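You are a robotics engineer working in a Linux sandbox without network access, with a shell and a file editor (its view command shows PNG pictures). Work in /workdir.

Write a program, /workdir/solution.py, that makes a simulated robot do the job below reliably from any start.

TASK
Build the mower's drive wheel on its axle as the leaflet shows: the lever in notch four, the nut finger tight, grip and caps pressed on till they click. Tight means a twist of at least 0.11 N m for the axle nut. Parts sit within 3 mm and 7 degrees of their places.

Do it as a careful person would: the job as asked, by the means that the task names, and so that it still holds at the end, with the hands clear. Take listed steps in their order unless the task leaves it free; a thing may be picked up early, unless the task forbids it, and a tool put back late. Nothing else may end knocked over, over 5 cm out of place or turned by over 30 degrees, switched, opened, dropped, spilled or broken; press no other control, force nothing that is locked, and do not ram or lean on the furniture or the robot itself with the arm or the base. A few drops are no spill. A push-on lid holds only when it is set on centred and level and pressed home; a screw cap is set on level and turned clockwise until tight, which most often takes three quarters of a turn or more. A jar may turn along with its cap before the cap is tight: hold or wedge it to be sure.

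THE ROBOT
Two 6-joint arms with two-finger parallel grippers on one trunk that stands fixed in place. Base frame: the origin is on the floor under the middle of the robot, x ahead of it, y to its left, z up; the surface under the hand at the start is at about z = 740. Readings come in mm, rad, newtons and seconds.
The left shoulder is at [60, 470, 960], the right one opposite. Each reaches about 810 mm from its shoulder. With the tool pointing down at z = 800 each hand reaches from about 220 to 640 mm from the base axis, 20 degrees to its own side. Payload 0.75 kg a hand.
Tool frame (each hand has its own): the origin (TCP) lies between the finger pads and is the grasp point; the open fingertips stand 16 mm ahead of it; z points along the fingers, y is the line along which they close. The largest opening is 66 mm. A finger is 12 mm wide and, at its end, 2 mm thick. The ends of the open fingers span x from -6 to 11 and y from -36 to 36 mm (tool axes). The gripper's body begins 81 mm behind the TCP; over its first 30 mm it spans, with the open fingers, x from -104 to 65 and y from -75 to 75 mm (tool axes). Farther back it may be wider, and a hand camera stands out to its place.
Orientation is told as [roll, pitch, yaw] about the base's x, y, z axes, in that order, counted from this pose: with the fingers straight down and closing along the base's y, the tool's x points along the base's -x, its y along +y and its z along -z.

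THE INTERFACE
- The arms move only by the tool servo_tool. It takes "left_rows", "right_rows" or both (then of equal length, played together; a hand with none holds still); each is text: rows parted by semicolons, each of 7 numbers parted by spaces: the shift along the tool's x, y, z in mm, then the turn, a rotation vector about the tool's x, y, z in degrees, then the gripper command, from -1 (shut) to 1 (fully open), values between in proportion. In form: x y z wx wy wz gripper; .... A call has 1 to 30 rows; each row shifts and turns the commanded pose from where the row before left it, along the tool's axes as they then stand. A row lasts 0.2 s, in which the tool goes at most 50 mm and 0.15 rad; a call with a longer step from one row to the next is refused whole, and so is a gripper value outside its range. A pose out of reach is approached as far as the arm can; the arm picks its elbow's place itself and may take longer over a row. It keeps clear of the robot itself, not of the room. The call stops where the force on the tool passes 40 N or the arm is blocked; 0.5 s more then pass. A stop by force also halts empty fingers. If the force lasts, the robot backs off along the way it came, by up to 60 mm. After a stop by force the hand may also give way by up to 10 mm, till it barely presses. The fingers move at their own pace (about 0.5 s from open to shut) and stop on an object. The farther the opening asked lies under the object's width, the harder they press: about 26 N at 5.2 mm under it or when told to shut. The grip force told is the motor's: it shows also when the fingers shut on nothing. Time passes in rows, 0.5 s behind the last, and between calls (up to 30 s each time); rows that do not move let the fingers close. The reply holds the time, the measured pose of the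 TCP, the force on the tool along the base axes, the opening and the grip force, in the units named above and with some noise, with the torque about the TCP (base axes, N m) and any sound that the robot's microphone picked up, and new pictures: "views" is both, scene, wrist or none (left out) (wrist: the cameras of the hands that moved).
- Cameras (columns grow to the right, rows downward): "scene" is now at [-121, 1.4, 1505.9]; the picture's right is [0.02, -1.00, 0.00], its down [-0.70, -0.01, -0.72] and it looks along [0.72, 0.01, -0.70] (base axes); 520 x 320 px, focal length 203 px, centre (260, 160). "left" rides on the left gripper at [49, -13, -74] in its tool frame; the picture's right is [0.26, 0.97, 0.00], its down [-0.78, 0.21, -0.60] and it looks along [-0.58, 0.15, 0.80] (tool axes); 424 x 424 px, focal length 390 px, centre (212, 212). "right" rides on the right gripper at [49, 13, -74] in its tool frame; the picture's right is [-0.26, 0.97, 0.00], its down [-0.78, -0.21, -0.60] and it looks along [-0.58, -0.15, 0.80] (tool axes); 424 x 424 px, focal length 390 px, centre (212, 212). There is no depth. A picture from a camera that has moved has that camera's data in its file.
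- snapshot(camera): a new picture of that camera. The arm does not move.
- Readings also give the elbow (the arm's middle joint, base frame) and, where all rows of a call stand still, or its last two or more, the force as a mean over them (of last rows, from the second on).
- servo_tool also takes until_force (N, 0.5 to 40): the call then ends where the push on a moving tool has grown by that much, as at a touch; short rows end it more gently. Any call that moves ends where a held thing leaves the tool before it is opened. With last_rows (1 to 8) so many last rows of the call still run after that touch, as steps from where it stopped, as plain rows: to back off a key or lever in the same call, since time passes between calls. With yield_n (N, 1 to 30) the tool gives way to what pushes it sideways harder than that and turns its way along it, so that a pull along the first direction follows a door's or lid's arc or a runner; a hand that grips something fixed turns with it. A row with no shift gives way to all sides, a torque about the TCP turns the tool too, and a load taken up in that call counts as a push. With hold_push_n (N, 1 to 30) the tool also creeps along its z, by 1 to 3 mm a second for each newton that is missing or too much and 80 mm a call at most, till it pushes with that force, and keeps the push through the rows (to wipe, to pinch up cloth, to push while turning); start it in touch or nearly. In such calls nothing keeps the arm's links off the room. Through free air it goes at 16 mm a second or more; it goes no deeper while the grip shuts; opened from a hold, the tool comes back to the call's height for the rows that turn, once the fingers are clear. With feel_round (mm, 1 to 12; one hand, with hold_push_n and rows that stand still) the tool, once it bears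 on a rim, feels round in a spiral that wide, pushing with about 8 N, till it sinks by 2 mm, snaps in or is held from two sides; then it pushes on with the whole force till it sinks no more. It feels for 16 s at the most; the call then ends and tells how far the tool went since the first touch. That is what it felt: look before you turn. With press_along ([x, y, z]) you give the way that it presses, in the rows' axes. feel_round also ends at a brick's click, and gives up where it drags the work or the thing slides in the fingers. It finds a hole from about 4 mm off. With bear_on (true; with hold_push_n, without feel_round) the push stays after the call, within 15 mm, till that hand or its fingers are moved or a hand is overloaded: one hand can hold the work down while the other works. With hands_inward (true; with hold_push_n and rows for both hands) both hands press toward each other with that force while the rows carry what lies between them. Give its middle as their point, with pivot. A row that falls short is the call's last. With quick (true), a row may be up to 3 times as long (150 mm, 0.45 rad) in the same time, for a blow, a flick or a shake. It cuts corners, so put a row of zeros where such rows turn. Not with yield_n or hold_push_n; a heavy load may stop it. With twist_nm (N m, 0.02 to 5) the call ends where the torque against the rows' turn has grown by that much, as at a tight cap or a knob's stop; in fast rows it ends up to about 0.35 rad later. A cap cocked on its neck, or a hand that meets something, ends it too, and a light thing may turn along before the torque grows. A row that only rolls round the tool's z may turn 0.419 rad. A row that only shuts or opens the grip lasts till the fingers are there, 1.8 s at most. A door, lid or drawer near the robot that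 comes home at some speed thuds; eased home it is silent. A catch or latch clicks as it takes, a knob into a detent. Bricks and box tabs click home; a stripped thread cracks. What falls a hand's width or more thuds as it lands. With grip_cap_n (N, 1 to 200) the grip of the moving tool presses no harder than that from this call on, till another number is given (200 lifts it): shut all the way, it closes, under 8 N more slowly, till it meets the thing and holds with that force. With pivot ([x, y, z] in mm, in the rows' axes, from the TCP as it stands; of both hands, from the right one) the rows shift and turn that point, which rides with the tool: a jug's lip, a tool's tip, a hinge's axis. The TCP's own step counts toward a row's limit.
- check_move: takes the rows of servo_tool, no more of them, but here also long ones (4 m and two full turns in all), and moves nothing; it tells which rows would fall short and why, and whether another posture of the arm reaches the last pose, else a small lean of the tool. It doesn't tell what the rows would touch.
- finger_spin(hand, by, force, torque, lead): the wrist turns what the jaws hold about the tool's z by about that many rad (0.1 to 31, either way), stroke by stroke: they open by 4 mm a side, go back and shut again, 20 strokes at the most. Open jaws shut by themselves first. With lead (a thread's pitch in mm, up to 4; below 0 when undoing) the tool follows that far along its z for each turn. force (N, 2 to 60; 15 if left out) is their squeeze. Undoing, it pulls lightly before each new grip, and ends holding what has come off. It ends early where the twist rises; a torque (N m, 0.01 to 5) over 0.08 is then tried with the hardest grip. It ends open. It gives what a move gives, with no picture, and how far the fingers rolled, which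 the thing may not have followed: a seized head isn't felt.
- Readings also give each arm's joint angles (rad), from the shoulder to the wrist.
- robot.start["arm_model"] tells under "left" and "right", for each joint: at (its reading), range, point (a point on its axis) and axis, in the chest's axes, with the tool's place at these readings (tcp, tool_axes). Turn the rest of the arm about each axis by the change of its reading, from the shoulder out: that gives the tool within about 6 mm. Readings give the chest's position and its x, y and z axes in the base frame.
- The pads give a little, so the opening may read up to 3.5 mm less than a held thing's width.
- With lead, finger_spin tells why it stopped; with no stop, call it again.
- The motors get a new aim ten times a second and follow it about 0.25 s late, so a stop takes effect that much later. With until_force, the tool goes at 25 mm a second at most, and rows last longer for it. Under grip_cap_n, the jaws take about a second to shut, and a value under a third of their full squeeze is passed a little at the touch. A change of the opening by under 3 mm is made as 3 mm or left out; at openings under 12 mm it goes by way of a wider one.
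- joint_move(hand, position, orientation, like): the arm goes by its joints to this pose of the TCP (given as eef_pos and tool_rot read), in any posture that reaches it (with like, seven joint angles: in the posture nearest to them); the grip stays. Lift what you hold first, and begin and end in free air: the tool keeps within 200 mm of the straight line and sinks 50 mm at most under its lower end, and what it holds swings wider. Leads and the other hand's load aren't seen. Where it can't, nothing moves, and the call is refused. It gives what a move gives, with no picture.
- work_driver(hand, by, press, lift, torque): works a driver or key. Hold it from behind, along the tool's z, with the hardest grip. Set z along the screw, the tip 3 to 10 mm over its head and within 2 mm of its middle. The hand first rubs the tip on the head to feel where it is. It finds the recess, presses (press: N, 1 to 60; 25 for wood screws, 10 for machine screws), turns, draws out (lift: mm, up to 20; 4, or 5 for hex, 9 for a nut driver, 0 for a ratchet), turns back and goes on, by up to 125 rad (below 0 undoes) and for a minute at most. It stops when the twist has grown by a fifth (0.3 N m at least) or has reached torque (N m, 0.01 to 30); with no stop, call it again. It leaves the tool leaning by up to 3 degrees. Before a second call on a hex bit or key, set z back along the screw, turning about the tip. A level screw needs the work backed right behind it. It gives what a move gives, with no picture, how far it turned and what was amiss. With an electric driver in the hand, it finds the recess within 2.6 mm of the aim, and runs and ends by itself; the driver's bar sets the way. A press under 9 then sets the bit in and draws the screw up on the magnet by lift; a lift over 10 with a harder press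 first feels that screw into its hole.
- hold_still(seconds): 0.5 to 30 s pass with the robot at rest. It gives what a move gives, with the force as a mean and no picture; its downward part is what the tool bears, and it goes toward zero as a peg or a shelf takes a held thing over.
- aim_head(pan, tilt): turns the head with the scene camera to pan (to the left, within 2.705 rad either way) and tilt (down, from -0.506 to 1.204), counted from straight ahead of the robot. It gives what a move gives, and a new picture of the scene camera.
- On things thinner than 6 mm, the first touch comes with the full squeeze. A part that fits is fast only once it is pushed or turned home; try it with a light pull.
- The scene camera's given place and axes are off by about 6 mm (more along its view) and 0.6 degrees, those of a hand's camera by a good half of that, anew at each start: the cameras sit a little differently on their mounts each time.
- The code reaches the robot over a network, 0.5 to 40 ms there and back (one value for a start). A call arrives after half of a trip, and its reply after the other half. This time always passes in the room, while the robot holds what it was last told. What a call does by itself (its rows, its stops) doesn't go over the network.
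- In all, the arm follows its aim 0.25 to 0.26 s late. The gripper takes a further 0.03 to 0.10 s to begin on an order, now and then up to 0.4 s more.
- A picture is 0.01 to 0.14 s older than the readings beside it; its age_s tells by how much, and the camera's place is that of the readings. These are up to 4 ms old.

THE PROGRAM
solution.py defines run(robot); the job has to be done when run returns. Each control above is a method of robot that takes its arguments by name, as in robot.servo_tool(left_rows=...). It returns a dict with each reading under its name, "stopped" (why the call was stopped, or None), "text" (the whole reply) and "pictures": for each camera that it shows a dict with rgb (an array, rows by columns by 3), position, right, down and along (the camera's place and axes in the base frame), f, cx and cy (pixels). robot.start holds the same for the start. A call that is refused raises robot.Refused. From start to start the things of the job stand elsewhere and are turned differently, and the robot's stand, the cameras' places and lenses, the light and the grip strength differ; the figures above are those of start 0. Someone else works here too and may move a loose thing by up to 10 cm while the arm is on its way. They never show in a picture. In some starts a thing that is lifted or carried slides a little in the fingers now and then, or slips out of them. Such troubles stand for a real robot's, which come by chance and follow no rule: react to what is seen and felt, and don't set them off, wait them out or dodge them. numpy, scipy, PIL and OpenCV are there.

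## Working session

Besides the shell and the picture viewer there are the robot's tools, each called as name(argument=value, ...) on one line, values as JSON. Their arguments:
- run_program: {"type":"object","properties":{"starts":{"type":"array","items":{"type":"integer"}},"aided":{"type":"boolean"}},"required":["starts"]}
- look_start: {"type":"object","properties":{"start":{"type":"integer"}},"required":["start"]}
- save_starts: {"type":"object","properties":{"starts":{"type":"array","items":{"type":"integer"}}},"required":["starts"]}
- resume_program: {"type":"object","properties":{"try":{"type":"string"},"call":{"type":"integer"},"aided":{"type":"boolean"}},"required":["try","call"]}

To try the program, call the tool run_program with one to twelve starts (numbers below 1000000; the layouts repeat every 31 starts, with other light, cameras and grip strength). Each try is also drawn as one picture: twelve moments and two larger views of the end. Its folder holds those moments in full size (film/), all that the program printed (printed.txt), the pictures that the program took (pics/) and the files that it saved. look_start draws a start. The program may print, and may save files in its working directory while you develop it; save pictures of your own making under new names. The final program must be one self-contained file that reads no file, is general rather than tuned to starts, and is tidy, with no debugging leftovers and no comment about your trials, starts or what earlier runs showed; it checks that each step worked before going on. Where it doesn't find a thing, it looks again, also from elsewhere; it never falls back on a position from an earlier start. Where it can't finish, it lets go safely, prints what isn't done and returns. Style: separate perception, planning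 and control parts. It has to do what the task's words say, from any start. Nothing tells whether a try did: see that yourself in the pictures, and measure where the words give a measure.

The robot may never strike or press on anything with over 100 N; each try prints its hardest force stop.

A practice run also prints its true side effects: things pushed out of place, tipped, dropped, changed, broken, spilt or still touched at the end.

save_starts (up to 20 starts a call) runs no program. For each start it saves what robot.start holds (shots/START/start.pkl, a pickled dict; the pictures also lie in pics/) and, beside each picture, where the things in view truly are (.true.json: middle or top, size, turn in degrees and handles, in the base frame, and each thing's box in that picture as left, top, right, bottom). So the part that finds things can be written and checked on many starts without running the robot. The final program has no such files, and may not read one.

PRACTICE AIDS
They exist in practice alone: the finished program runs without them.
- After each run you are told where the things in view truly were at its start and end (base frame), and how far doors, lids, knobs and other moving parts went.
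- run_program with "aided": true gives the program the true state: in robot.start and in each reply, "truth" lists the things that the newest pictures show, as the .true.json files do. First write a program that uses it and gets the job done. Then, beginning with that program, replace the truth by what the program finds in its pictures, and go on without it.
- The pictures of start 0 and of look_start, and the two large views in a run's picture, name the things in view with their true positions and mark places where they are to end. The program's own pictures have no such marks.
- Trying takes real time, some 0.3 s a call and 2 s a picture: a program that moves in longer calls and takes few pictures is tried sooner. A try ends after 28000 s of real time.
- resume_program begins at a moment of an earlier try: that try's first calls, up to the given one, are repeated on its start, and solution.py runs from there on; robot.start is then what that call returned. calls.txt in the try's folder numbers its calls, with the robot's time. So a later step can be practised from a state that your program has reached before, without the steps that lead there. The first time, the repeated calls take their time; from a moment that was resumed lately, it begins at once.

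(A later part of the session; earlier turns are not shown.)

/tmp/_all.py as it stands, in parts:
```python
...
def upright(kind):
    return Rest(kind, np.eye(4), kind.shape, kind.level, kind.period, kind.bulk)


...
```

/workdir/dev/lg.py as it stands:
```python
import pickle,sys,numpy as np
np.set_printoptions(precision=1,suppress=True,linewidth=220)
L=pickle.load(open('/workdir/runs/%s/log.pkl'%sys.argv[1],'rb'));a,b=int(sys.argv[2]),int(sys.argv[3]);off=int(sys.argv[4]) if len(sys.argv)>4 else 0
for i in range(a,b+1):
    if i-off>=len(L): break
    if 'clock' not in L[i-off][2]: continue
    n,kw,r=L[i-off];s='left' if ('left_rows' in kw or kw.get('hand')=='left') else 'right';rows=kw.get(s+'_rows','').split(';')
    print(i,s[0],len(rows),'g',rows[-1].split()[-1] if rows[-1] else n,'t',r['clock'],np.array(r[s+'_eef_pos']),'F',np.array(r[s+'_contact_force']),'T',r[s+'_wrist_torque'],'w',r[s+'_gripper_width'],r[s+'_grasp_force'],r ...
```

```bash
cd /workdir && grep -l "left the tool" runs/0[12]*_start*/notes.txt | tr '\n' ' '; echo; ./nt 022_start5 | sed -n '/^ 424 /,/^ 445 /p' | grep -v "lower\|sync"; ./nt 022_start6 | sed -n '/^ 55 /,/^ 75 /p'| grep -v "lower\|sync"; grep -h "found pinion g\|found height" runs/022_start[56]/notes.txt;  python3 dev/lg.py 022_start5 425 428 | cut -c1-120; python3 dev/lg.py 022_start6 55 58 | cut -c1-120; f=$(grep -l "^ 500 STOP  the held" runs/0*/notes.txt); echo $f; r=$(basename $(dirname $f)); ./nt $r | sed -n '/^ 497 /,/^ 520 /p' | head -14;  python3 dev/lg.py $r 498 501 | cut -c1-120; ./nt 022_start17 | sed -n '/^ 322 /,/^ 375 /p' | grep -v "lower\|sync" | head -40
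```

```text
runs/022_start0/notes.txt runs/022_start10/notes.txt runs/022_start17/notes.txt runs/022_start5/notes.txt runs/022_start6/notes.txt runs/022_start7/notes.txt 
 424 shut pinion gear 29.9 off [-1. 0. 0.2 -0.3 -0.1 -0.6]
 426 held 0.74 339 29.9 [ 1.1 -0.2 -0.1 -0.3 0.1 -0.1]
 427 STOP the held thing left the tool
 428 PRINT the pinion gear is not in the fingers, which stand at 0 mm
 433 pinion gear right cost 0.4 lean 7.0 via None
 442 shut pinion gear 29.9 off [ 2.4 0. 0.3 -0.5 0.3 0.4]
 444 held 0.73 339 29.9 [-0.2 -0.2 -0.3 -0.3 0. -0.8]
 446 held 0.7 344 29.9 [ 0.1 0.1 -0.4 0.4 -0.2 0.1]
 451 dipped 57 55.8 [ 1.1 0.8 18.8 0.4 -0.3 -0.2] [2.3 1.7 0.9] 29.9 871.6
 452 true 55.0 tilt 1 yaw -69.0
 453 slid 53.4 [-0.1 -0.4 16.4 -0.4 -0.4 0.3] [-0.4 -1.1 -0.4] 29.9 873.2
 454 true 52.0 tilt 0 yaw -69.0
 458 dipped 51 48.0 [-0.2 -0.2 11. -0.2 0.1 0.1] [-3.6 -4.1 -0.4] 29.9 878.1
 459 true 47.0 tilt 0 yaw -69.0
 460 down 41.1 [-0.2 -0.1 4. -0.1 -0. -0.1] [0. 0.9 1.9] 29.9 879.8
 461 true 40.0 tilt 0 yaw -69.0
 462 down 37.8 [-0.1 0.1 0.7 -0.1 0.1 -0.1] [-2.4 -4.5 4.3] 29.9 881.4
 463 true 37.0 tilt 0 yaw -69.0
 467 built pinion gear 0.92 199 [ 0. 0. 0.4 0.3 -0.6 -4.7]
 467 TRUTH [450.0, -23.0, 784.0] yaw -69.0 tilt 1 z 37.0
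 467 CHECKPOINT pinion cap
 467 pinion cap right cost 0.4 lean 15.0 via None
 473 shut pinion cap 15.9 off [-0.2 0. 0.1 -0.2 -2.4 -0. ]
 475 held 0.71 157 15.9 [-0.1 -0.3 0.1 -0.2 0.1 -0.1]
 477 held 0.76 157 15.9 [-0.2 -0. 0.5 -0. -0. -0. ]
 481 dipped 57 55.2 [ 0.1 -0.5 3.7 0.1 0.3 0. ] [-0.7 -0.3 2.7] 15.9 920.1
 482 true 56.0 tilt 0 yaw 91.0
 483 down 52.4 [ 0.3 -0.2 0.9 -0.1 -0.1 0. ] [-0.9 -2.2 3.4] 15.9 921.6
 484 true 53.0 tilt 0 yaw 91.0
 492 tamp [0.8 0.8 0.2] 12.0 0.0 lean 0
 493 press 6 [448.7 -20.4 801.2] [ 0.3 1.1 11.6] 10.79 1
 494 press 12 [448.5 -20.7 801.1] [-2.6 -2.6 15.4] 15.58 1
 495 SOUND heard: snap
 495 press 18 [448.6 -20.7 800.2] [ 7.5 9.2 22.5] 21.83 2
 495 tamped 51.7 51.6
 499 built pinion cap 0.68 105 [-0. -0. 0.2 -0.6 -0.1 -0. ]
 499 TRUTH [450.0, -23.0, 796.0] yaw 91.0 tilt 0 z 52.0
 499 CHECKPOINT drive wheel
 499 drive wheel left cost 1.4 lean 30.0 via None
 507 shut drive wheel 37.6 off [-1.8 -0.9 -1.2 1.2 -0.6 0.7]
 509 held 0.67 423 37.6 [ 0.3 0.1 -0.3 -0.2 0.3 -0.1]
 511 held 0.47 424 37.2 [-0.4 0.2 0.2 -0.4 -0.6 -0.3]
 520 dipped 95 86.2 [-0.4 0.1 56. 0.5 0. -0.5] [-1.2 1.8 -4.2] 37.2 991.9
 521 true 74.0 tilt 5 yaw 89.0
 524 dipped 70 63.6 [-0.4 0.2 33.4 0.1 -0.2 -0.4] [ 1.6 -4.2 -6.4] 37.1 995.9
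 525 true 50.0 tilt 5 yaw 89.0
 527 wiggled 33.5 [-0.6 1. 3.3 -0.1 0.1 0.2] [ 5.4 -10. -4.2] 37.1 1003.5
 528 true 27.0 tilt 2 yaw 91.0
 529 down 32.4 [ 1.6 -0.5 2.2 -0.3 -0.3 -0.4] [-5.1 7.1 2.7] 37.0 1005.0
 530 true 27.0 tilt 2 yaw 90.0
 531 wiggled 32.3 [ 1.9 -0.7 2.1 -0.6 -0.2 0.1] [ 2.5 -4.9 -0.3] 37.0 1010.6
 532 true 27.0 tilt 2 yaw 91.0
 533 press 6 [449.7 -64.4 772. ] [-2.2 1. 13.6] 12.17 2
 534 press 12 [449.4 -64.3 772. ] [-0.1 1.8 15.8] 17.29 2
 535 press 14 [449.5 -64.4 772. ] [ 0.1 -0.6 17.3] 18.2 2
 541 built drive wheel 0.8 483 [-0.4 -0.6 1.1 -0.4 0.9 0. ]
 541 TRUTH [451.0, -65.0, 794.0] yaw 91.0 tilt 1 z 28.0
 541 CHECKPOINT ball bearing
 541 ball bearing left cost 1.9 lean 38.0 via None
 549 shut ball bearing 26.6 off [-0.8 -0. 0.4 0.2 0.3 0.3]
 551 held 0.61 347 26.6 [-0.1 0.1 0.3 -0.3 0.7 -0.2]
 554 held 0.82 353 26.6 [ 0.3 -0. -0.7 -0.2 -0.1 -0.2]
 561 dipped 95 93.7 [ 0.9 -1.1 22.4 0.4 -0.3 -0.9] [ 0.7 -0.2 1.4] 26.6 1082.7
 562 true 93.0 tilt 1 yaw 156.0
 563 slid 92.8 [ 0.8 -0.2 21.5 0. -0.1 0.1] [ 2.8 -5.7 -2.5] 26.6 1084.5
 564 true 92.0 tilt 1 yaw 157.0
 566 dipped 80 78.3 [-0.1 -0. 7. 0.3 -0. -0.4] [-3. 6.2 5.1] 26.6 1088.1
 567 true 77.0 tilt 1 yaw 156.0
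 568 slid 77.7 [ 0.3 -0.3 6.4 0.2 -0.2 -0.2] [-6. 8.4 5.4] 26.6 1089.6
 569 true 77.0 tilt 2 yaw 157.0
 570 down 77.7 [ 0.5 -0.4 6.4 -0. -0.2 0.2] [-3.1 3.4 5.1] 26.6 1090.6
 571 true 76.0 tilt 3 yaw 157.0
 572 wiggled 76.7 [ 0.5 -0.9 5.4 -0.4 0.2 -0. ] [ 0.2 -3. 1.2] 26.6 1096.1
 573 true 74.0 tilt 8 yaw 156.0
 586 tamp [ 2.3 -4. -0.1] 0.4 17.6 lean 24
 587 press 6 [450.8 -67.7 823.6] [-4.6 8.2 7.6] 8.1 2
 588 press 7 [451.3 -68.3 823.3] [-5.1 7.7 10.2] 10.52 2
 589 press 13 [451.9 -69. 822.5] [ 0.7 -3. 19.8] 18.68 2
 590 press 19 [451.9 -69. 822.4] [-2.4 2.1 21.6] 21.19 2
 591 press 25 [452. -69.2 822. ] [-3.3 2.3 28.6] 31.6 2
 592 press 28 [452. -69.1 821.7] [ 2.1 -5.1 34.8] 35.22 2
 592 tamped 73.0 70.0
 598 built ball bearing 0.69 221 [-0.3 0.2 4.2 1.8 7.9 -0.3]
 598 TRUTH [450.0, -65.0, 819.0] yaw 156.0 tilt 11 z 71.0
 598 TRUTH [450.0, -65.0, 785.0] yaw 106.0 tilt 1 z 41.0
 598 PRINT the ball bearing stands 4 mm above its seat
 606 shut ball bearing 26.9 off [ 0.6 0. -0.3 -0.1 0.2 0.1]
 607 held 0.6 353 26.9 [ 0.4 0.3 -1. -6.8 1.8 0.2]
 608 wiggled 77.1 [ 0.1 -1.2 7.2 -0.2 0.3 0.2] [-5.6 -6.1 -0.3] 26.3 1158.2
 609 true 74.0 tilt 2 yaw 152.0
 610 held 0.67 337 26.3 [-0.7 0.1 1.2 0.7 1.8 -0.1]
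 617 tamp [ 1.3 1.7 -0.3] 2.9 18.3 lean 0
 618 tamp [ 2. 1.6 -1.1] 11.3 18.5 lean 0
 619 press 6 [449.9 -61.9 823.3] [ 2.7 3. 12.6] 13.06 2
 620 press 12 [449.3 -62.5 819.8] [ 1.2 0.2 12.1] 13.13 2
 621 press 13 [449.3 -62.4 819.6] [ 5.2 5.6 17.2] 17.15 2
 622 press 19 [449.4 -62.3 818.9] [-0.5 0. 20.2] 23.38 2
 623 press 25 [449.5 -62.2 818.8] [ 1.1 1.1 25.8] 25.89 2
 624 STOP the force on the tool passed its limit at 40 N (the readings are from after the stop)
 625 press 31 [449.1 -62.6 819.6] [3.2 2.8 0.8] 0.8 2
 625 tamped 70.9 70.0
 629 built ball bearing 0.7 186 [-0.1 -0. -0.1 1.1 -1.4 0. ]
 629 TRUTH [450.0, -65.0, 814.0] yaw 152.0 tilt 1 z 69.0
 629 TRUTH [450.0, -65.0, 785.0] yaw 106.0 tilt 0 z 41.0
 629 CHECKPOINT steel washer
 629 steel washer left cost 1.2 lean 22.0 via None
 637 shut steel washer 20.8 off [ 1.3 0. -0.5 0.3 0.3 0.1]
 639 held 0.57 174 20.8 [-0.3 0.1 0.1 0.1 -0. 0. ]
 641 held 0.73 173 20.8 [-0. -0.1 0. 0. -0.6 0. ]
 650 dipped 95 88.7 [-0.6 1.1 7.5 0.8 0.2 0.2] [-3.2 5.9 1.1] 20.8 1231.1
 651 true 89.0 tilt 1 yaw 87.0
 652 down 81.8 [ 0.3 -0.8 0.6 -0.2 0.1 -0. ] [ 1.8 -6.2 -1. ] 20.8 1232.8
 653 true 82.0 tilt 1 yaw 87.0
 660 built steel washer 0.65 104 [ 0. 0.1 0. -0.6 -1. -0.1]
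 660 TRUTH [450.0, -65.0, 820.0] yaw 88.0 tilt 3 z 78.0
 660 CHECKPOINT axle nut
 660 axle nut left cost 2.3 lean -30.0 via None
 667 shut axle nut 16.1 off [ 0.9 0. 0.3 -0.2 -0.6 1.3]
 669 held 0.79 181 16.1 [-0.5 0.1 0.7 0.2 -0.5 -0.9]
 671 held 0.82 165 15.9 [ 0.7 -0. 2. 0.3 1.8 -0.6]
 683 dipped 93.6 [-0.6 0.5 11. 0.3 0.4 -0.4] [ 0.6 -0.8 3.9] 15.9 1296.3
 684 true 94.0 tilt 1 yaw 65.0
 685 down 90.9 [ 0.3 -0.3 8.3 -0.1 0.1 0.1] [-4.1 5.3 12.5] 15.9 1298.0
 686 true 92.0 tilt 0 yaw 65.0
 687 down 90.9 [ 0.4 -0.3 8.3 -0.2 0. 0.2] [-6.1 9. 12.6] 15.9 1299.8
 688 true 92.0 tilt 0 yaw 65.0
 688 sweep [-50. 50. 60.]
 689 stroke 0 -30 [0.03, -0.03, 0.02] 90.5 [ 0.5 -0.3 7.9 0.3 0.2 -29.5] [-13.6 13.9 3.6] 15.9 1301.9
 690 true 92.0 tilt 0 yaw 36.0
 696 held 0.84 178 15.9 [-0.8 -0.1 0. -0.1 -0.1 -0. ]
 696 again 91.5 [ 0.3 -0.8 8.9 -0.1 -0.1 30.2] [-4. 4.6 2.4] 15.9 1309.8
 697 true 92.0 tilt 0 yaw 35.0
 698 stroke 30 -30 [0.11, -0.04, 0.1] 91.0 [ 0.2 -0.8 8.4 -0.1 0.2 -29.4] [-12.4 13.5 5. ] 15.9 1313.6
 699 true 91.0 tilt 0 yaw -24.0
 705 held 0.83 171 15.7 [-0.2 -0.1 0.4 0. -0.1 0.2]
 705 again 91.4 [ 0.1 -0.7 8.7 0. -0.1 30.1] [-4.8 8.8 0. ] 15.7 1321.5
 706 true 91.0 tilt 0 yaw -25.0
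 707 stroke 30 -30 [0.09, -0.04, 0.03] 90.8 [ 0.4 -0.6 8.2 -0.4 0.2 -29.2] [-13.7 13.2 5. ] 15.7 1325.7
 708 true 91.0 tilt 0 yaw -83.0
 714 held 0.82 172 15.7 [-0.3 -0.1 0.3 0.2 -0.1 0.3]
 714 again 91.3 [ 0.1 -0.7 8.6 -0.1 -0.1 30. ] [-2.7 5.5 3.2] 15.7 1333.8
 715 true 91.0 tilt 0 yaw -85.0
 716 stroke 30 -30 [0.07, 0.01, 0.08] 90.8 [ 0.4 -0.6 8.2 -0.1 0.4 -29.4] [-14.5 15.3 4.5] 15.7 1338.0
 717 true 91.0 tilt 0 yaw -143.0
 723 held 0.83 170 15.7 [-0.3 -0.1 0.8 -0.3 -0.1 -0.3]
 723 again 90.7 [ 0.4 -0.8 8.1 0.1 -0.3 30.8] [-4.9 8.4 2.6] 15.7 1345.9
 724 true 91.0 tilt 0 yaw -144.0
 725 stroke 31 -30 [0.16, 0.14, 0.03] 90.6 [ 0.2 -0.7 8. -0. 0.3 -29.3] [-12.2 13.5 4.2] 15.7 1350.1
 726 true 91.0 tilt 0 yaw 156.0
 732 held 0.82 173 15.7 [ 0.1 -0.1 0.6 -0.1 -0.1 -0.1]
 732 again 90.7 [ 0. -0.5 8.1 -0. -0.1 30.6] [-4.2 8.7 0.8] 15.7 1358.0
 733 true 91.0 tilt 0 yaw 156.0
 734 stroke 31 -30 [0.15, 0.07, 0.04] 90.1 [ 0.3 -0.8 7.5 -0.2 0.1 -29.5] [-12.2 13.3 4.9] 15.7 1362.2
 735 true 90.0 tilt 0 yaw 96.0
 741 held 0.84 170 15.7 [-0. -0.1 0.5 0.1 -0.1 0.4]
 741 again 90.3 [-0. -0.7 7.7 -0. -0.1 29.7] [-5.2 10. 2.4] 15.7 1370.1
 742 true 90.0 tilt 0 yaw 95.0
 743 stroke 30 -30 [0.11, 0.0, 0.04] 89.9 [ 0.3 -0.8 7.3 -0.2 0.1 -29.2] [-14. 15. 5.2] 15.7 1373.9
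 744 true 90.0 tilt 0 yaw 37.0
 750 held 0.83 171 15.7 [-0.2 -0.1 0.5 0.1 -0.2 0.3]
 750 again 90.2 [ 0.2 -0.6 7.6 0.1 -0.1 30.2] [-4.9 9. 0.8] 15.7 1382.0
 751 true 90.0 tilt 0 yaw 35.0
 752 stroke 30 -30 [0.09, -0.06, 0.07] 89.6 [ 0.5 -0.8 7. 0.2 0.2 -29.1] [-13.2 14.6 4.9] 15.7 1386.6
 753 true 90.0 tilt 0 yaw -24.0
 759 held 0.82 172 15.7 [-0.2 -0. 0.3 0.2 -0.2 0.5]
 759 again 90.1 [ 0. -0.7 7.5 -0. -0.2 30. ] [-2.3 5.2 2.9] 15.7 1394.5
 760 true 90.0 tilt 0 yaw -25.0
 761 stroke 30 -30 [0.15, -0.02, 0.06] 89.6 [ 0.4 -1. 7. -0.1 0.3 -29.2] [-15. 17.1 5. ] 15.7 1398.7
 762 true 90.0 tilt 0 yaw -83.0
 768 held 0.81 178 15.9 [ 0. 0.1 0.6 0.3 -0.2 0.6]
 768 again 89.7 [ 0.1 -0.6 7.1 -0.1 -0.2 29.8] [-4.9 9.2 1.2] 15.9 1406.6
 769 true 90.0 tilt 0 yaw -86.0
 770 stroke 30 -30 [0.11, -0.07, 0.05] 89.2 [ 0.4 -0.7 6.6 -0.2 0.1 -29.3] [-12.7 13.5 4.6] 15.8 1410.8
 771 true 89.0 tilt 0 yaw -144.0
 777 held 0.8 182 15.9 [-0.2 0. 0.5 0.3 -0.1 0.4]
 777 again 89.5 [ 0.2 -0.6 6.9 -0.1 -0.1 29.9] [-1.4 3. 4.7] 15.9 1418.7
 778 true 89.0 tilt 0 yaw -145.0
 779 stroke 30 -30 [0.06, 0.01, 0.04] 88.9 [ 0.2 -0.5 6.2 -0.1 0.3 -29.4] [-15. 15.3 4.9] 15.9 1421.7
 780 true 89.0 tilt 0 yaw 156.0
 786 held 0.8 182 15.9 [-0.2 0. 0.4 0.2 -0.1 0.4]
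 786 again 89.3 [ 0.2 -0.5 6.6 -0. -0.2 29.8] [-3.1 5.3 3.3] 15.9 1429.6
 787 true 89.0 tilt 0 yaw 155.0
 788 stroke 30 -30 [0.12, 0.01, 0.08] 88.5 [ 0.7 -0.8 5.9 -0.3 0.2 -29.4] [-14.8 16.6 5.4] 15.9 1433.0
 789 true 89.0 tilt 0 yaw 97.0
 795 held 0.81 178 15.9 [ 0.1 -0. 0.4 -0.1 -0.1 0. ]
 795 again 88.8 [ 0. -0.3 6.1 -0. -0.1 30.3] [-5.1 9.2 1.4] 15.9 1440.9
 796 true 89.0 tilt 0 yaw 96.0
 797 stroke 30 -30 [0.14, 0.0, 0.05] 88.3 [ 0.5 -0.8 5.7 -0.1 0.3 -29.4] [-14.2 16. 5.4] 15.9 1445.1
 798 true 89.0 tilt 0 yaw 36.0
 804 held 0.8 179 15.9 [-0.1 0. 0.4 0.1 0. 0.3]
 804 again 88.6 [ 0.1 -0.7 6. 0.1 0. 30. ] [-4.4 8.9 2.9] 15.9 1452.8
 805 true 89.0 tilt 0 yaw 35.0
 806 stroke 30 -30 [0.03, -0.01, 0.01] 88.2 [ 0.2 -0.6 5.6 -0.1 -0.1 -29.3] [-12.3 13.8 5.4] 15.9 1456.6
 807 true 88.0 tilt 0 yaw -24.0
 813 held 0.79 176 15.8 [-0. 0. 0.5 0.2 -0.1 0.5]
 813 again 88.4 [ 0.1 -0.5 5.8 0. -0.1 29.9] [-3.4 8.5 0.4] 15.8 1464.5
 814 true 88.0 tilt 0 yaw -25.0
 815 stroke 30 -30 [0.09, -0.01, 0.08] 87.9 [ 0.4 -0.7 5.3 0.1 0.3 -29.5] [-14.6 16.7 6.5] 15.8 1468.7
 816 true 88.0 tilt 0 yaw -84.0
 822 held 0.79 172 15.8 [-0.4 -0. 0.3 -0.1 -0.2 -0.1]
 822 again 88.5 [ 0.3 -0.6 5.8 -0.1 -0.1 30.3] [-5.8 9.5 1. ] 15.8 1476.6
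 823 true 88.0 tilt 0 yaw -84.0
 824 stroke 30 -30 [0.14, 0.01, 0.03] 87.7 [ 0.3 -0.6 5.1 -0.1 0.2 -29.4] [-9. 8.9 4. ] 15.8 1480.8
 825 true 88.0 tilt 0 yaw -144.0
 831 held 0.79 173 15.8 [-0.1 -0. 0.4 0.1 -0. 0.2]
 831 again 88.0 [ 0.1 -0.4 5.4 0. -0. 30. ] [-4. 8. 2.7] 15.8 1488.8
 832 true 88.0 tilt 0 yaw -145.0
 833 stroke 30 -30 [0.04, -0.06, 0.05] 87.5 [ 0.6 -0.8 4.9 -0.2 0.1 -29.7] [-12. 12.7 4. ] 15.8 1493.0
 834 true 88.0 tilt 0 yaw 156.0
 840 held 0.79 173 15.9 [-0.1 -0. 0.5 -0.2 -0. -0.2]
 840 again 87.8 [ 0.1 -0.6 5.2 0. -0.1 30.3] [-4.3 8.2 0.2] 15.9 1500.9
 841 true 88.0 tilt 0 yaw 156.0
 842 stroke 30 -30 [0.02, 0.02, 0.04] 87.4 [ 0.2 -0.4 4.8 -0.2 -0.3 -29.2] [-9. 8.1 3.3] 15.9 1504.7
 843 true 87.0 tilt 0 yaw 96.0
 849 held 0.78 168 15.8 [ 0. -0.1 0.6 -0.2 -0. -0.1]
 849 again 87.5 [ 0. -0.7 4.9 0. -0.1 30.7] [-2.3 5.3 2.9] 15.8 1512.7
 850 true 87.0 tilt 0 yaw 96.0
 851 stroke 31 -30 [0.04, -0.08, 0.04] 87.1 [ 0.3 -0.4 4.5 -0.2 0.1 -29.4] [-12.9 11.8 2.9] 15.7 1516.8
 852 true 87.0 tilt 0 yaw 36.0
 858 held 0.8 173 15.9 [-0. -0.1 0.8 -0.1 -0.1 -0.1]
 858 again 87.0 [ 0.2 -0.6 4.4 0.1 -0. 30.4] [-5.3 9.6 0.7] 15.9 1524.6
 859 true 87.0 tilt 0 yaw 36.0
 860 stroke 31 -30 [0.02, -0.02, 0.08] 86.6 [ 0.2 -0.6 4. -0.2 0.1 -29.4] [-10.2 10.3 4. ] 15.9 1528.4
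 861 true 87.0 tilt 0 yaw -24.0
 867 held 0.79 167 15.7 [-0.1 -0.1 0.3 -0.2 -0. -0. ]
 867 again 87.1 [ 0. -0.5 4.5 0.1 -0.1 30.4] [-3.4 7.7 -0.1] 15.7 1536.5
 868 true 87.0 tilt 0 yaw -24.0
 869 stroke 31 -30 [0.1, -0.09, 0.04] 86.6 [ 0.2 -0.5 3.9 -0.3 0.2 -29.7] [-9.2 9.8 3.2] 15.7 1540.2
 870 true 87.0 tilt 0 yaw -84.0
 876 held 0.8 167 15.9 [-0.1 -0. 0.5 -0.1 -0.1 -0.1]
 876 again 86.8 [ 0.2 -0.6 4.1 -0. -0.1 30.1] [-4.5 6.9 2.1] 15.9 1548.2
 877 true 87.0 tilt 0 yaw -84.0
 878 stroke 30 -30 [-0.06, -0.12, 0.07] 86.5 [ 0.3 -0.5 3.9 -0.1 0. -29.8] [-9.2 9.9 2.6] 15.9 1552.0
 879 true 86.0 tilt 0 yaw -145.0
 885 held 0.81 168 15.9 [ 0. -0.1 0.6 -0.1 -0.1 -0. ]
 885 again 86.6 [ 0.1 -0.5 4. 0. -0.2 30.1] [-1.3 2.7 2.4] 15.9 1559.9
 886 true 86.0 tilt 0 yaw -145.0
 887 stroke 30 -30 [-0.06, -0.14, 0.03] 86.2 [ 0.3 -0.4 3.5 -0.3 -0.1 -29.4] [-5.9 3.8 1.3] 15.9 1563.3
 888 true 86.0 tilt 0 yaw 155.0
 894 held 0.83 179 16.1 [ 0.1 -0.1 0.6 -0.1 -0. -0.1]
 894 again 86.1 [ 0. -0.5 3.5 0. -0. 30.4] [-4.3 7.5 0.1] 16.1 1571.2
 895 true 86.0 tilt 0 yaw 155.0
 896 stroke 31 -30 [-0.04, -0.11, 0.06] 85.9 [ 0. -0.5 3.3 -0.1 0. -29.4] [-9.7 8.4 3.6] 15.9 1575.4
 897 true 86.0 tilt 0 yaw 96.0
 902 held 0.84 165 15.9 [ 0.1 -0. 0.6 -0.3 -0.3 -0.2]
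 902 again 85.9 [ 0.1 -0.6 3.3 -0.1 -0.3 30.6] [-4.1 7.5 2.3] 15.9 1582.4
 903 true 86.0 tilt 0 yaw 96.0
 904 stroke 31 -30 [-0.07, -0.14, 0.06] 85.5 [ 0.2 -0.5 2.9 -0.1 0. -29.7] [-7.2 7.6 1.3] 15.9 1586.1
 905 true 86.0 tilt 0 yaw 35.0
 910 held 0.83 165 15.9 [-0.1 -0.1 0.5 -0. -0.1 0.2]
 910 again 85.8 [ 0. -0.7 3.1 0. -0.1 29.9] [-4.9 7. -0.4] 15.9 1592.8
 911 true 86.0 tilt 0 yaw 35.0
 912 stroke 30 -30 [0.05, -0.13, 0.06] 85.3 [ 0.3 -0.5 2.7 -0.4 -0.1 -29.7] [-7.9 7. 3.3] 15.9 1596.1
 913 true 85.0 tilt 0 yaw -25.0
 918 held 0.83 167 15.9 [ 0.1 -0.2 0.2 -0. -0.2 0.2]
 918 again 85.7 [-0.3 -0.4 3.1 0. -0.1 29.9] [-4. 6.4 -0.3] 15.9 1602.9
 919 true 85.0 tilt 0 yaw -25.0
 920 stroke 30 -30 [0.06, -0.1, 0.04] 85.2 [ 0.2 -0.4 2.6 -0.3 0.1 -29.5] [-6.9 4.4 1.3] 15.9 1606.3
 921 true 85.0 tilt 0 yaw -85.0
 926 held 0.81 167 15.9 [ 0.2 -0.1 0.4 -0.1 -0.1 0.4]
 926 again 85.3 [-0.1 -0.6 2.7 0.2 -0.3 29.8] [-1.9 2. 2.1] 15.9 1613.1
 927 true 85.0 tilt 0 yaw -85.0
 928 stroke 30 -30 [-0.01, -0.12, 0.09] 85.1 [ -0.1 0.1 2.5 0. 0.2 -29.9] [-7.3 6.7 2. ] 15.9 1616.5
 929 true 85.0 tilt 0 yaw -145.0
 934 held 0.83 163 15.9 [ 0.3 -0.1 0.6 -0.1 -0.1 0.2]
 934 again 85.0 [-0.2 -0.4 2.4 0.1 -0.3 29.7] [-2.9 6.4 0.3] 15.9 1623.3
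 935 true 85.0 tilt 0 yaw -145.0
 936 stroke 30 -30 [0.0, -0.12, 0.03] 84.6 [ 0.3 -0.3 2. -0.3 -0. -29.7] [-6.3 5.4 1.8] 15.9 1626.7
 937 true 85.0 tilt 0 yaw 155.0
 943 held 0.85 166 15.9 [ 0.2 -0.1 0.6 -0.2 -0.3 -0.1]
 943 again 84.7 [-0.1 -0.4 2. -0.1 -0.3 30.2] [-4.6 8.9 0.3] 15.9 1634.6
 944 true 85.0 tilt 0 yaw 155.0
 945 stroke 30 -30 [0.06, -0.12, 0.04] 84.4 [ 0.1 -0.4 1.8 -0.1 0.1 -29.7] [-9.1 8.4 3.1] 15.9 1637.6
 946 true 84.0 tilt 0 yaw 95.0
 952 held 0.86 162 15.9 [-0. -0.1 0.3 -0.3 -0.2 -0.3]
 952 again 84.7 [-0.1 -0.6 2.1 -0. -0.3 30.4] [-3.2 7.2 -1. ] 15.9 1645.5
 953 true 84.0 tilt 0 yaw 96.0
 954 stroke 31 -30 [-0.04, -0.12, -0.02] 84.1 [ 0.1 -0.4 1.4 -0. 0.2 -29.7] [-8.5 8.2 1.6] 15.9 1649.3
 955 true 84.0 tilt 0 yaw 35.0
 961 held 0.83 154 15.9 [ 0.2 -0.1 0.6 -0.3 -0.2 -0.2]
 961 again 84.1 [-0.1 -0.4 1.4 0. -0.1 30.3] [-3.9 8.3 0.6] 15.9 1657.2
 962 true 84.0 tilt 0 yaw 35.0
 963 stroke 30 -30 [0.0, -0.13, 0.01] 84.0 [ 0.4 -0.2 1.4 -0. 0.1 -29.8] [-8.2 7.7 1.6] 15.9 1660.7
 964 true 84.0 tilt 0 yaw -25.0
 969 held 0.81 159 15.9 [ 0.3 -0.1 0.6 -0.1 -0.1 0.2]
 969 again 84.0 [-0.1 -0.5 1.4 0.1 -0.2 29.8] [-3.3 6.2 0. ] 15.9 1667.5
 970 true 84.0 tilt 0 yaw -25.0
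 971 stroke 30 -30 [-0.01, -0.09, 0.01] 83.8 [ 0.1 -0.4 1.2 -0.1 -0.1 -29.6] [-6.7 5.5 1. ] 15.8 1670.9
 972 true 84.0 tilt 0 yaw -84.0
 978 held 0.83 152 15.9 [ 0.1 -0.1 0.6 -0.3 -0.2 -0.2]
 978 again 83.8 [-0.1 -0.7 1.2 0. -0.2 30.4] [-4.1 7.7 0.5] 15.9 1678.8
 979 true 84.0 tilt 0 yaw -84.0
 980 stroke 31 -30 [-0.04, -0.16, 0.03] 83.6 [ 0.2 -0.5 1. -0.2 0.1 -29.8] [-7.7 6.7 2. ] 15.9 1682.2
 981 true 83.0 tilt 0 yaw -145.0
 987 held 0.85 154 15.9 [ 0.3 -0.1 0.7 -0.2 -0.1 -0.1]
 987 again 83.4 [-0.1 -0.4 0.8 0. -0.2 30.2] [-4.4 8.5 0.3] 15.9 1689.9
 988 true 83.0 tilt 0 yaw -145.0
 989 stroke 30 -30 [-0.01, -0.08, 0.04] 83.2 [ 0.2 -0.4 0.6 -0.1 -0.2 -29.5] [-5.5 4.9 1.6] 15.9 1693.2
 990 true 83.0 tilt 0 yaw 156.0
 996 held 0.85 150 15.9 [ 0.1 -0.1 0.5 -0.2 -0.1 -0.3]
 996 again 83.3 [ 0. -0.5 0.6 -0.1 -0.1 30.6] [-7. 9.6 1.6] 15.9 1701.0
 997 true 83.0 tilt 0 yaw 156.0
 998 stroke 31 -30 [0.0, -0.08, 0.03] 83.0 [ 0.2 -0.8 0.4 -0.1 0.2 -29.5] [-8.7 9.6 4.4] 15.9 1704.3
 999 true 83.0 tilt 0 yaw 96.0
1005 held 0.85 153 15.9 [ 0.1 -0.1 0.7 -0.2 -0. -0.2]
1005 again 82.9 [ 0. -0.5 0.3 0.1 -0.1 30.6] [-3.9 7.4 2.1] 15.9 1712.0
1006 true 83.0 tilt 0 yaw 96.0
1007 stroke 31 -30 [0.02, -0.13, 0.0] 82.5 [ 0.2 -0.3 -0.1 -0. 0. -29.7] [-7.8 8. 3.5] 15.9 1715.4
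1008 true 83.0 tilt 0 yaw 35.0
1014 held 0.82 152 15.9 [ 0. -0.1 0.5 -0.1 -0.1 0. ]
1014 again 82.7 [ 0.1 -0.4 0.1 0.1 -0.1 30. ] [-3.9 6.3 0. ] 15.9 1723.3
1015 true 83.0 tilt 0 yaw 35.0
1016 stroke 30 -30 [-0.03, -0.19, 0.04] 82.4 [ 0.2 -0.4 -0.3 -0.4 -0.1 -29.6] [-6.4 5.7 1.9] 15.9 1727.5
1017 true 82.0 tilt 0 yaw -24.0
1023 held 0.81 147 15.8 [ 0.2 -0. 0.6 -0.4 -0. -0.3]
1023 again 82.4 [-0.2 -0.6 -0.2 0.1 -0.1 30.5] [-3.3 7.3 0.6] 15.8 1735.2
1024 true 82.0 tilt 0 yaw -24.0
1025 stroke 31 -30 [-0.03, -0.15, 0.06] 82.0 [ 0.2 -0.4 -0.6 0. 0.1 -29.5] [-9.2 8.2 2.7] 15.7 1738.6
1026 true 82.0 tilt 0 yaw -85.0
1032 held 0.85 145 15.9 [-0. -0.1 0.4 -0.4 -0.1 -0.2]
1032 again 82.3 [-0. -0.7 -0.3 0.1 -0.2 30.6] [-3.2 6.3 3.1] 15.9 1746.5
1033 true 82.0 tilt 0 yaw -84.0
1034 STOP the held thing left the tool
1035 stroke 31 -30 [0.09, 0.02, 0.05] 88.8 [ 2.8 0.4 6.2 -0.7 -0.2 7. ] [ 4.5 -7.9 0.1] 0.0 1749.9
1036 true 82.0 tilt 0 yaw -89.0
1040 PRINT the axle nut is not in the fingers, which stand at 0 mm
1044 built axle nut 0.86 119 [ 0. -0.1 -0.3 0.3 0.9 0.8]
1044 TRUTH [450.0, -65.0, 827.0] yaw -89.0 tilt 0 z 82.0
1052 shut axle nut 16.1 off [-0.9 0. -0.6 -0.3 -0.3 0.2]
1053 held 0.78 168 16.1 [-0.5 -0.3 -0. -0.4 1.2 -0.1]
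1054 wiggled 81.9 [ 0.2 0.1 0. 0.3 -0.3 0.1] [ 0.4 -0.4 -2.5] 16.1 1784.0
1055 true 82.0 tilt 0 yaw -89.0
1056 held 0.77 174 16.1 [ 0. 0. 0.1 -0.2 1.6 0.1]
1070 dipped 84.3 [-3.1 -2.4 2.4 -1. 0.5 0.2] [ 2.6 5.3 -11.4] 15.9 1802.0
1071 true 82.0 tilt 0 yaw -88.0
1072 down 82.9 [-2.3 -1.8 1. -0.1 0. 0. ] [-9.1 -6.6 13.3] 15.9 1804.0
1073 true 82.0 tilt 0 yaw -89.0
1074 down 82.9 [-2.2 -1.7 1. -0.1 0.1 -0.3] [-15.5 -15.7 9.7] 15.9 1805.9
1075 true 82.0 tilt 0 yaw -89.0
1075 sweep [-120. 120. 180.]
1076 stroke -0 -90 [0.13, -0.19, 0.08] 82.9 [ -2.1 2.5 1. 0.3 0.1 -88.9] [-2. 0.2 -1.5] 15.9 1811.1
1077 true 82.0 tilt 0 yaw -178.0
1082 held 0.71 152 15.9 [ 0. -0.2 0.8 0.4 1. 0.7]
1082 again 82.0 [ 0.2 0.3 0.1 -1.2 0. 89.4] [1.7 1.2 0.1] 15.9 1820.9
1083 true 82.0 tilt 0 yaw -180.0
1084 STOP the torque grew by the amount asked
1085 stroke 90 -90 [-0.02, 0.22, 0.06] 81.9 [ 0.5 -0.8 -0.1 -0.4 -1.1 63.7] [ 4.1 4.1 -2.4] 16.2 1824.5
1086 true 82.0 tilt 0 yaw 160.0
1091 held 0.66 148 16.2 [-0.3 0. 0.2 0.6 1.4 -1.3]
1091 again 81.6 [ 0.4 0.4 -0.3 -1.7 -0.1 64.8] [-0.6 -2.9 2.7] 16.2 1829.5
1092 true 82.0 tilt 0 yaw 160.0
1093 STOP the torque grew by the amount asked
1094 stroke 65 -90 [-0.08, 0.18, 0.07] 81.6 [ 0.2 -0.1 -0.3 -0.7 -0.3 61.3] [ 3.6 2.4 -3.8] 16.1 1831.4
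1095 true 82.0 tilt 0 yaw 154.0
1100 held 0.73 154 15.9 [-0.1 -0.1 -0.2 0.4 1.3 -0.6]
1100 again 81.7 [ 0.3 0.1 -0.2 -1.5 0.2 61.7] [-2.7 -3.1 -0.7] 15.9 1836.4
1101 true 82.0 tilt 0 yaw 154.0
1102 STOP the torque grew by the amount asked
1103 stroke 62 -90 [-0.02, 0.17, 0.05] 81.8 [ 0.1 -0.3 -0.1 -0.5 -0.3 59.4] [1.3 2.7 0.1] 15.9 1838.3
1104 true 82.0 tilt 0 yaw 151.0
1108 built axle nut 0.78 119 [-0.3 0.1 -0.4 0.2 -0.4 0.9]
1108 TRUTH [450.0, -65.0, 827.0] yaw 151.0 tilt 0 z 82.0
1108 CHECKPOINT hub cap
1108 hub cap right cost 1.5 lean 22.0 via None
1116 shut hub cap 44.5 off [-0.1 -0. 0.4 0. -0.2 0. ]
1118 held 0.78 240 44.5 [ 0.2 -0.3 -0.6 0.2 -0.1 0.1]
1119 held 0.79 240 44.5 [-0.1 -0.1 0. 0.1 -0. 0. ]
1122 dipped 75 75.3 [-0.9 -0.9 10. -0.1 0.2 0.2] [-0.8 -1. 4.8] 44.5 1874.3
1123 true 74.0 tilt 0 yaw 69.0
1124 slid 72.7 [-0.5 -0.6 7.5 -0.2 0.2 0.1] [3. 1.2 2. ] 44.5 1875.8
1125 true 72.0 tilt 0 yaw 69.0
1126 down 65.4 [-0.4 -0.5 0.2 -0.2 0.2 0. ] [0.3 0.2 1.2] 44.5 1877.5
1127 true 65.0 tilt 0 yaw 69.0
1136 tamp [ 0.6 0.8 -1. ] 9.2 0.0 lean 0
1137 SOUND heard: snap
1137 press 6 [448.3 -62.6 840.5] [-0.2 0.8 12. ] 12.19 3
1137 tamped 63.4 64.0
1140 built hub cap 0.91 282 [ 0.4 -0.4 -0.7 -0.1 -0. 0.2]
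1140 TRUTH [450.0, -65.0, 822.0] yaw 69.0 tilt 0 z 63.0
1140 CHECKPOINT 
 55 shut height lever 17.1 off [-0. -0.1 -0.1 0.4 -0.1 0.2]
 57 STOP the held thing left the tool
 58 PRINT the height lever is not in the fingers, which stand at 0 mm
 69 height lever right cost 0.2 lean 7.0 via None
  32   found height lever 0.88 [ 699.6 -337.4  747.6] -105
  32   found pinion gear 0.84 [ 318.8 -176.3  754. ] 12
 433   found pinion gear 0.81 [ 318.1 -177.6  754. ] 16
  47   found height lever 0.82 [ 489.8 -431.4  747.6] -87
  47   found pinion gear 0.68 [ 424.6 -591.5  754. ] 19
  69   found height lever 0.77 [ 490.2 -424.8  747.6] -86
425 r 6 g -1.0000 t 826.3 [ 324.  -172.8  764.8] F [ 2.   2.1 -2.9] T [0.13, -0.05, -0.04] w 29.9 32.7 [0.859, 0.578, 0.
426 r 8 g -1.0000 t 828.4 [ 324.  -172.9  793.2] F [-1.   0.  -2.5] T [0.05, -0.04, 0.02] w 29.9 32.9 [0.859, 0.515, 0.0
427 r 30 g -1.0000 t 829.9 [ 324.1 -174.3  838.4] F [-0.8 -1.3 -3.6] T [0.11, -0.04, -0.01] w 0.0 23.1 [0.859, 0.421, 0.
428 r 1 g joint_move t 830.6 [ 324.8 -173.8  839. ] F [ 0.6 -0.1 -1.5] T [0.14, -0.04, 0.0] w 0.0 23.8 [0.859, 0.419, 0.
55 r 2 g -1.0000 t 215.4 [ 495.  -444.9  758. ] F [-3.2 -0.2  0.3] T [0.05, -0.11, 0.01] w 17.1 24.3 [0.127, 0.62, 0.0, 
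56 r 6 g -1.0000 t 217.1 [ 495.4 -444.9  765.1] F [ 1.5  0.1 -3.1] T [0.06, -0.07, 0.03] w 17.1 24.2 [0.127, 0.604, 0.0,
57 r 8 g -1.0000 t 219.0 [ 495.8 -444.6  794.9] F [-1.3 -0.3 -2.5] T [-0.02, -0.07, 0.01] w 0.0 19.2 [0.127, 0.538, 0.0,
58 r 1 g joint_move t 219.8 [ 495.5 -444.4  795. ] F [-2.5 -1.2 -1.1] T [0.06, -0.08, 0.04] w 0.0 18.9 [0.129, 0.538, 0.
runs/022_start0/notes.txt
 497 shut ball bearing 26.1 off [-0.6 -0. 0.5 0.4 -0.3 0.1]
 499 held 0.51 386 26.1 [ 0.2 -0.1 -1. -0. 0.1 0. ]
 500 STOP the held thing left the tool
 501 sync [0.3 0.2 0.5]
 501 PRINT the ball bearing is not in the fingers, which stand at 0 mm
 505 ball bearing right cost 0.8 lean -7.0 via None
 512 lower [-1.7 0.1 -1.2] 1.4
 513 lower [-2. -0.7 -1.3] -2.5
 514 lower [-2.1 -0.2 -0.4] -2.3
 515 shut ball bearing 26.7 off [ 2.3 0. 0.4 -0.1 0.7 -0.1]
 517 held 0.56 379 26.7 [-0. 0. -1.4 0.1 -0.3 -0. ]
 518 held 0.63 381 26.7 [ 0.1 -0. -0.1 0.2 0.6 -0. ]
 524 dipped 95 92.6 [ 0.3 0.3 21.6 -0. -0.1 0. ] [ 0. -1. 1.4] 26.7 1009.9
 525 true 92.0 tilt 0 yaw -70.0
498 l 6 g -1.0000 t 959.2 [223.9  59.7 768. ] F [-0.1 -0.8 -3.2] T [-0.09, -0.03, 0.03] w 26.1 26.0 [1.098, 0.656, 0.0, 
499 l 8 g -1.0000 t 961.3 [224.5  59.9 798.6] F [-0.2 -0.1 -0.7] T [-0.09, -0.08, 0.04] w 26.1 26.5 [1.098, 0.592, 0.0, 
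500 l 30 g -1.0000 t 962.9 [224.1  60.6 848.9] F [-0.1 -0.3 -2. ] T [-0.13, -0.06, 0.01] w 0.0 20.2 [1.098, 0.496, 0.0, 
501 l 1 g joint_move t 963.6 [224.4  60.8 849.4] F [ 0.7  0.4 -0.7] T [0.0, 0.03, 0.0] w 0.0 20.9 [1.098, 0.496, 0.0, 1.
```

```bash
cd /workdir
sed -n 1,60p src/25_calib.py | grep -n "class HandView" -A32; ls runs/022_start0/keep | grep built | tr '\n' ' '
```

```text
41:class HandView(View):
42-    """A picture of a hand's camera, placed by that arm's gauge."""
43-
44-    def __init__(self, picture, gauge, read, opening):
45-        super().__init__(picture)
46-        self.gauge, self.read, self.opening = gauge, read, opening
47-        self.place()
48-
49-    def place(self):
50-        self.tool = self.gauge.tool(self.read)
51-        self.camera = self.tool @ self.gauge.mount
52-        self.screens = [(finger_shape(self.opening), self.tool)]
53-
54-    @cached_property
55-    def openness(self):
56-        """For each pixel, how many pixels it is from the fingers and the picture's border."""
57-        mask = np.pad(np.ones(self.size[::-1] - 2, np.uint8), 1)
58-        for finger in self.screens[0][0].solids:
59-            corners = self.project(carry(self.tool, finger.corners)).astype(np.int32)
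60-            cv2.fillConvexPoly(mask, cv2.convexHull(corners), 0)
0073_built.pkl 0129_built.pkl 0171_built.pkl 0210_built.pkl 0271_built.pkl 0307_built.pkl 0338_built.pkl 0373_built.pkl 0416_built.pkl 0450_built.pkl 0489_built.pkl 0565_built.pkl 0594_built.pkl 0971_built.pkl 1012_built.pkl 
```

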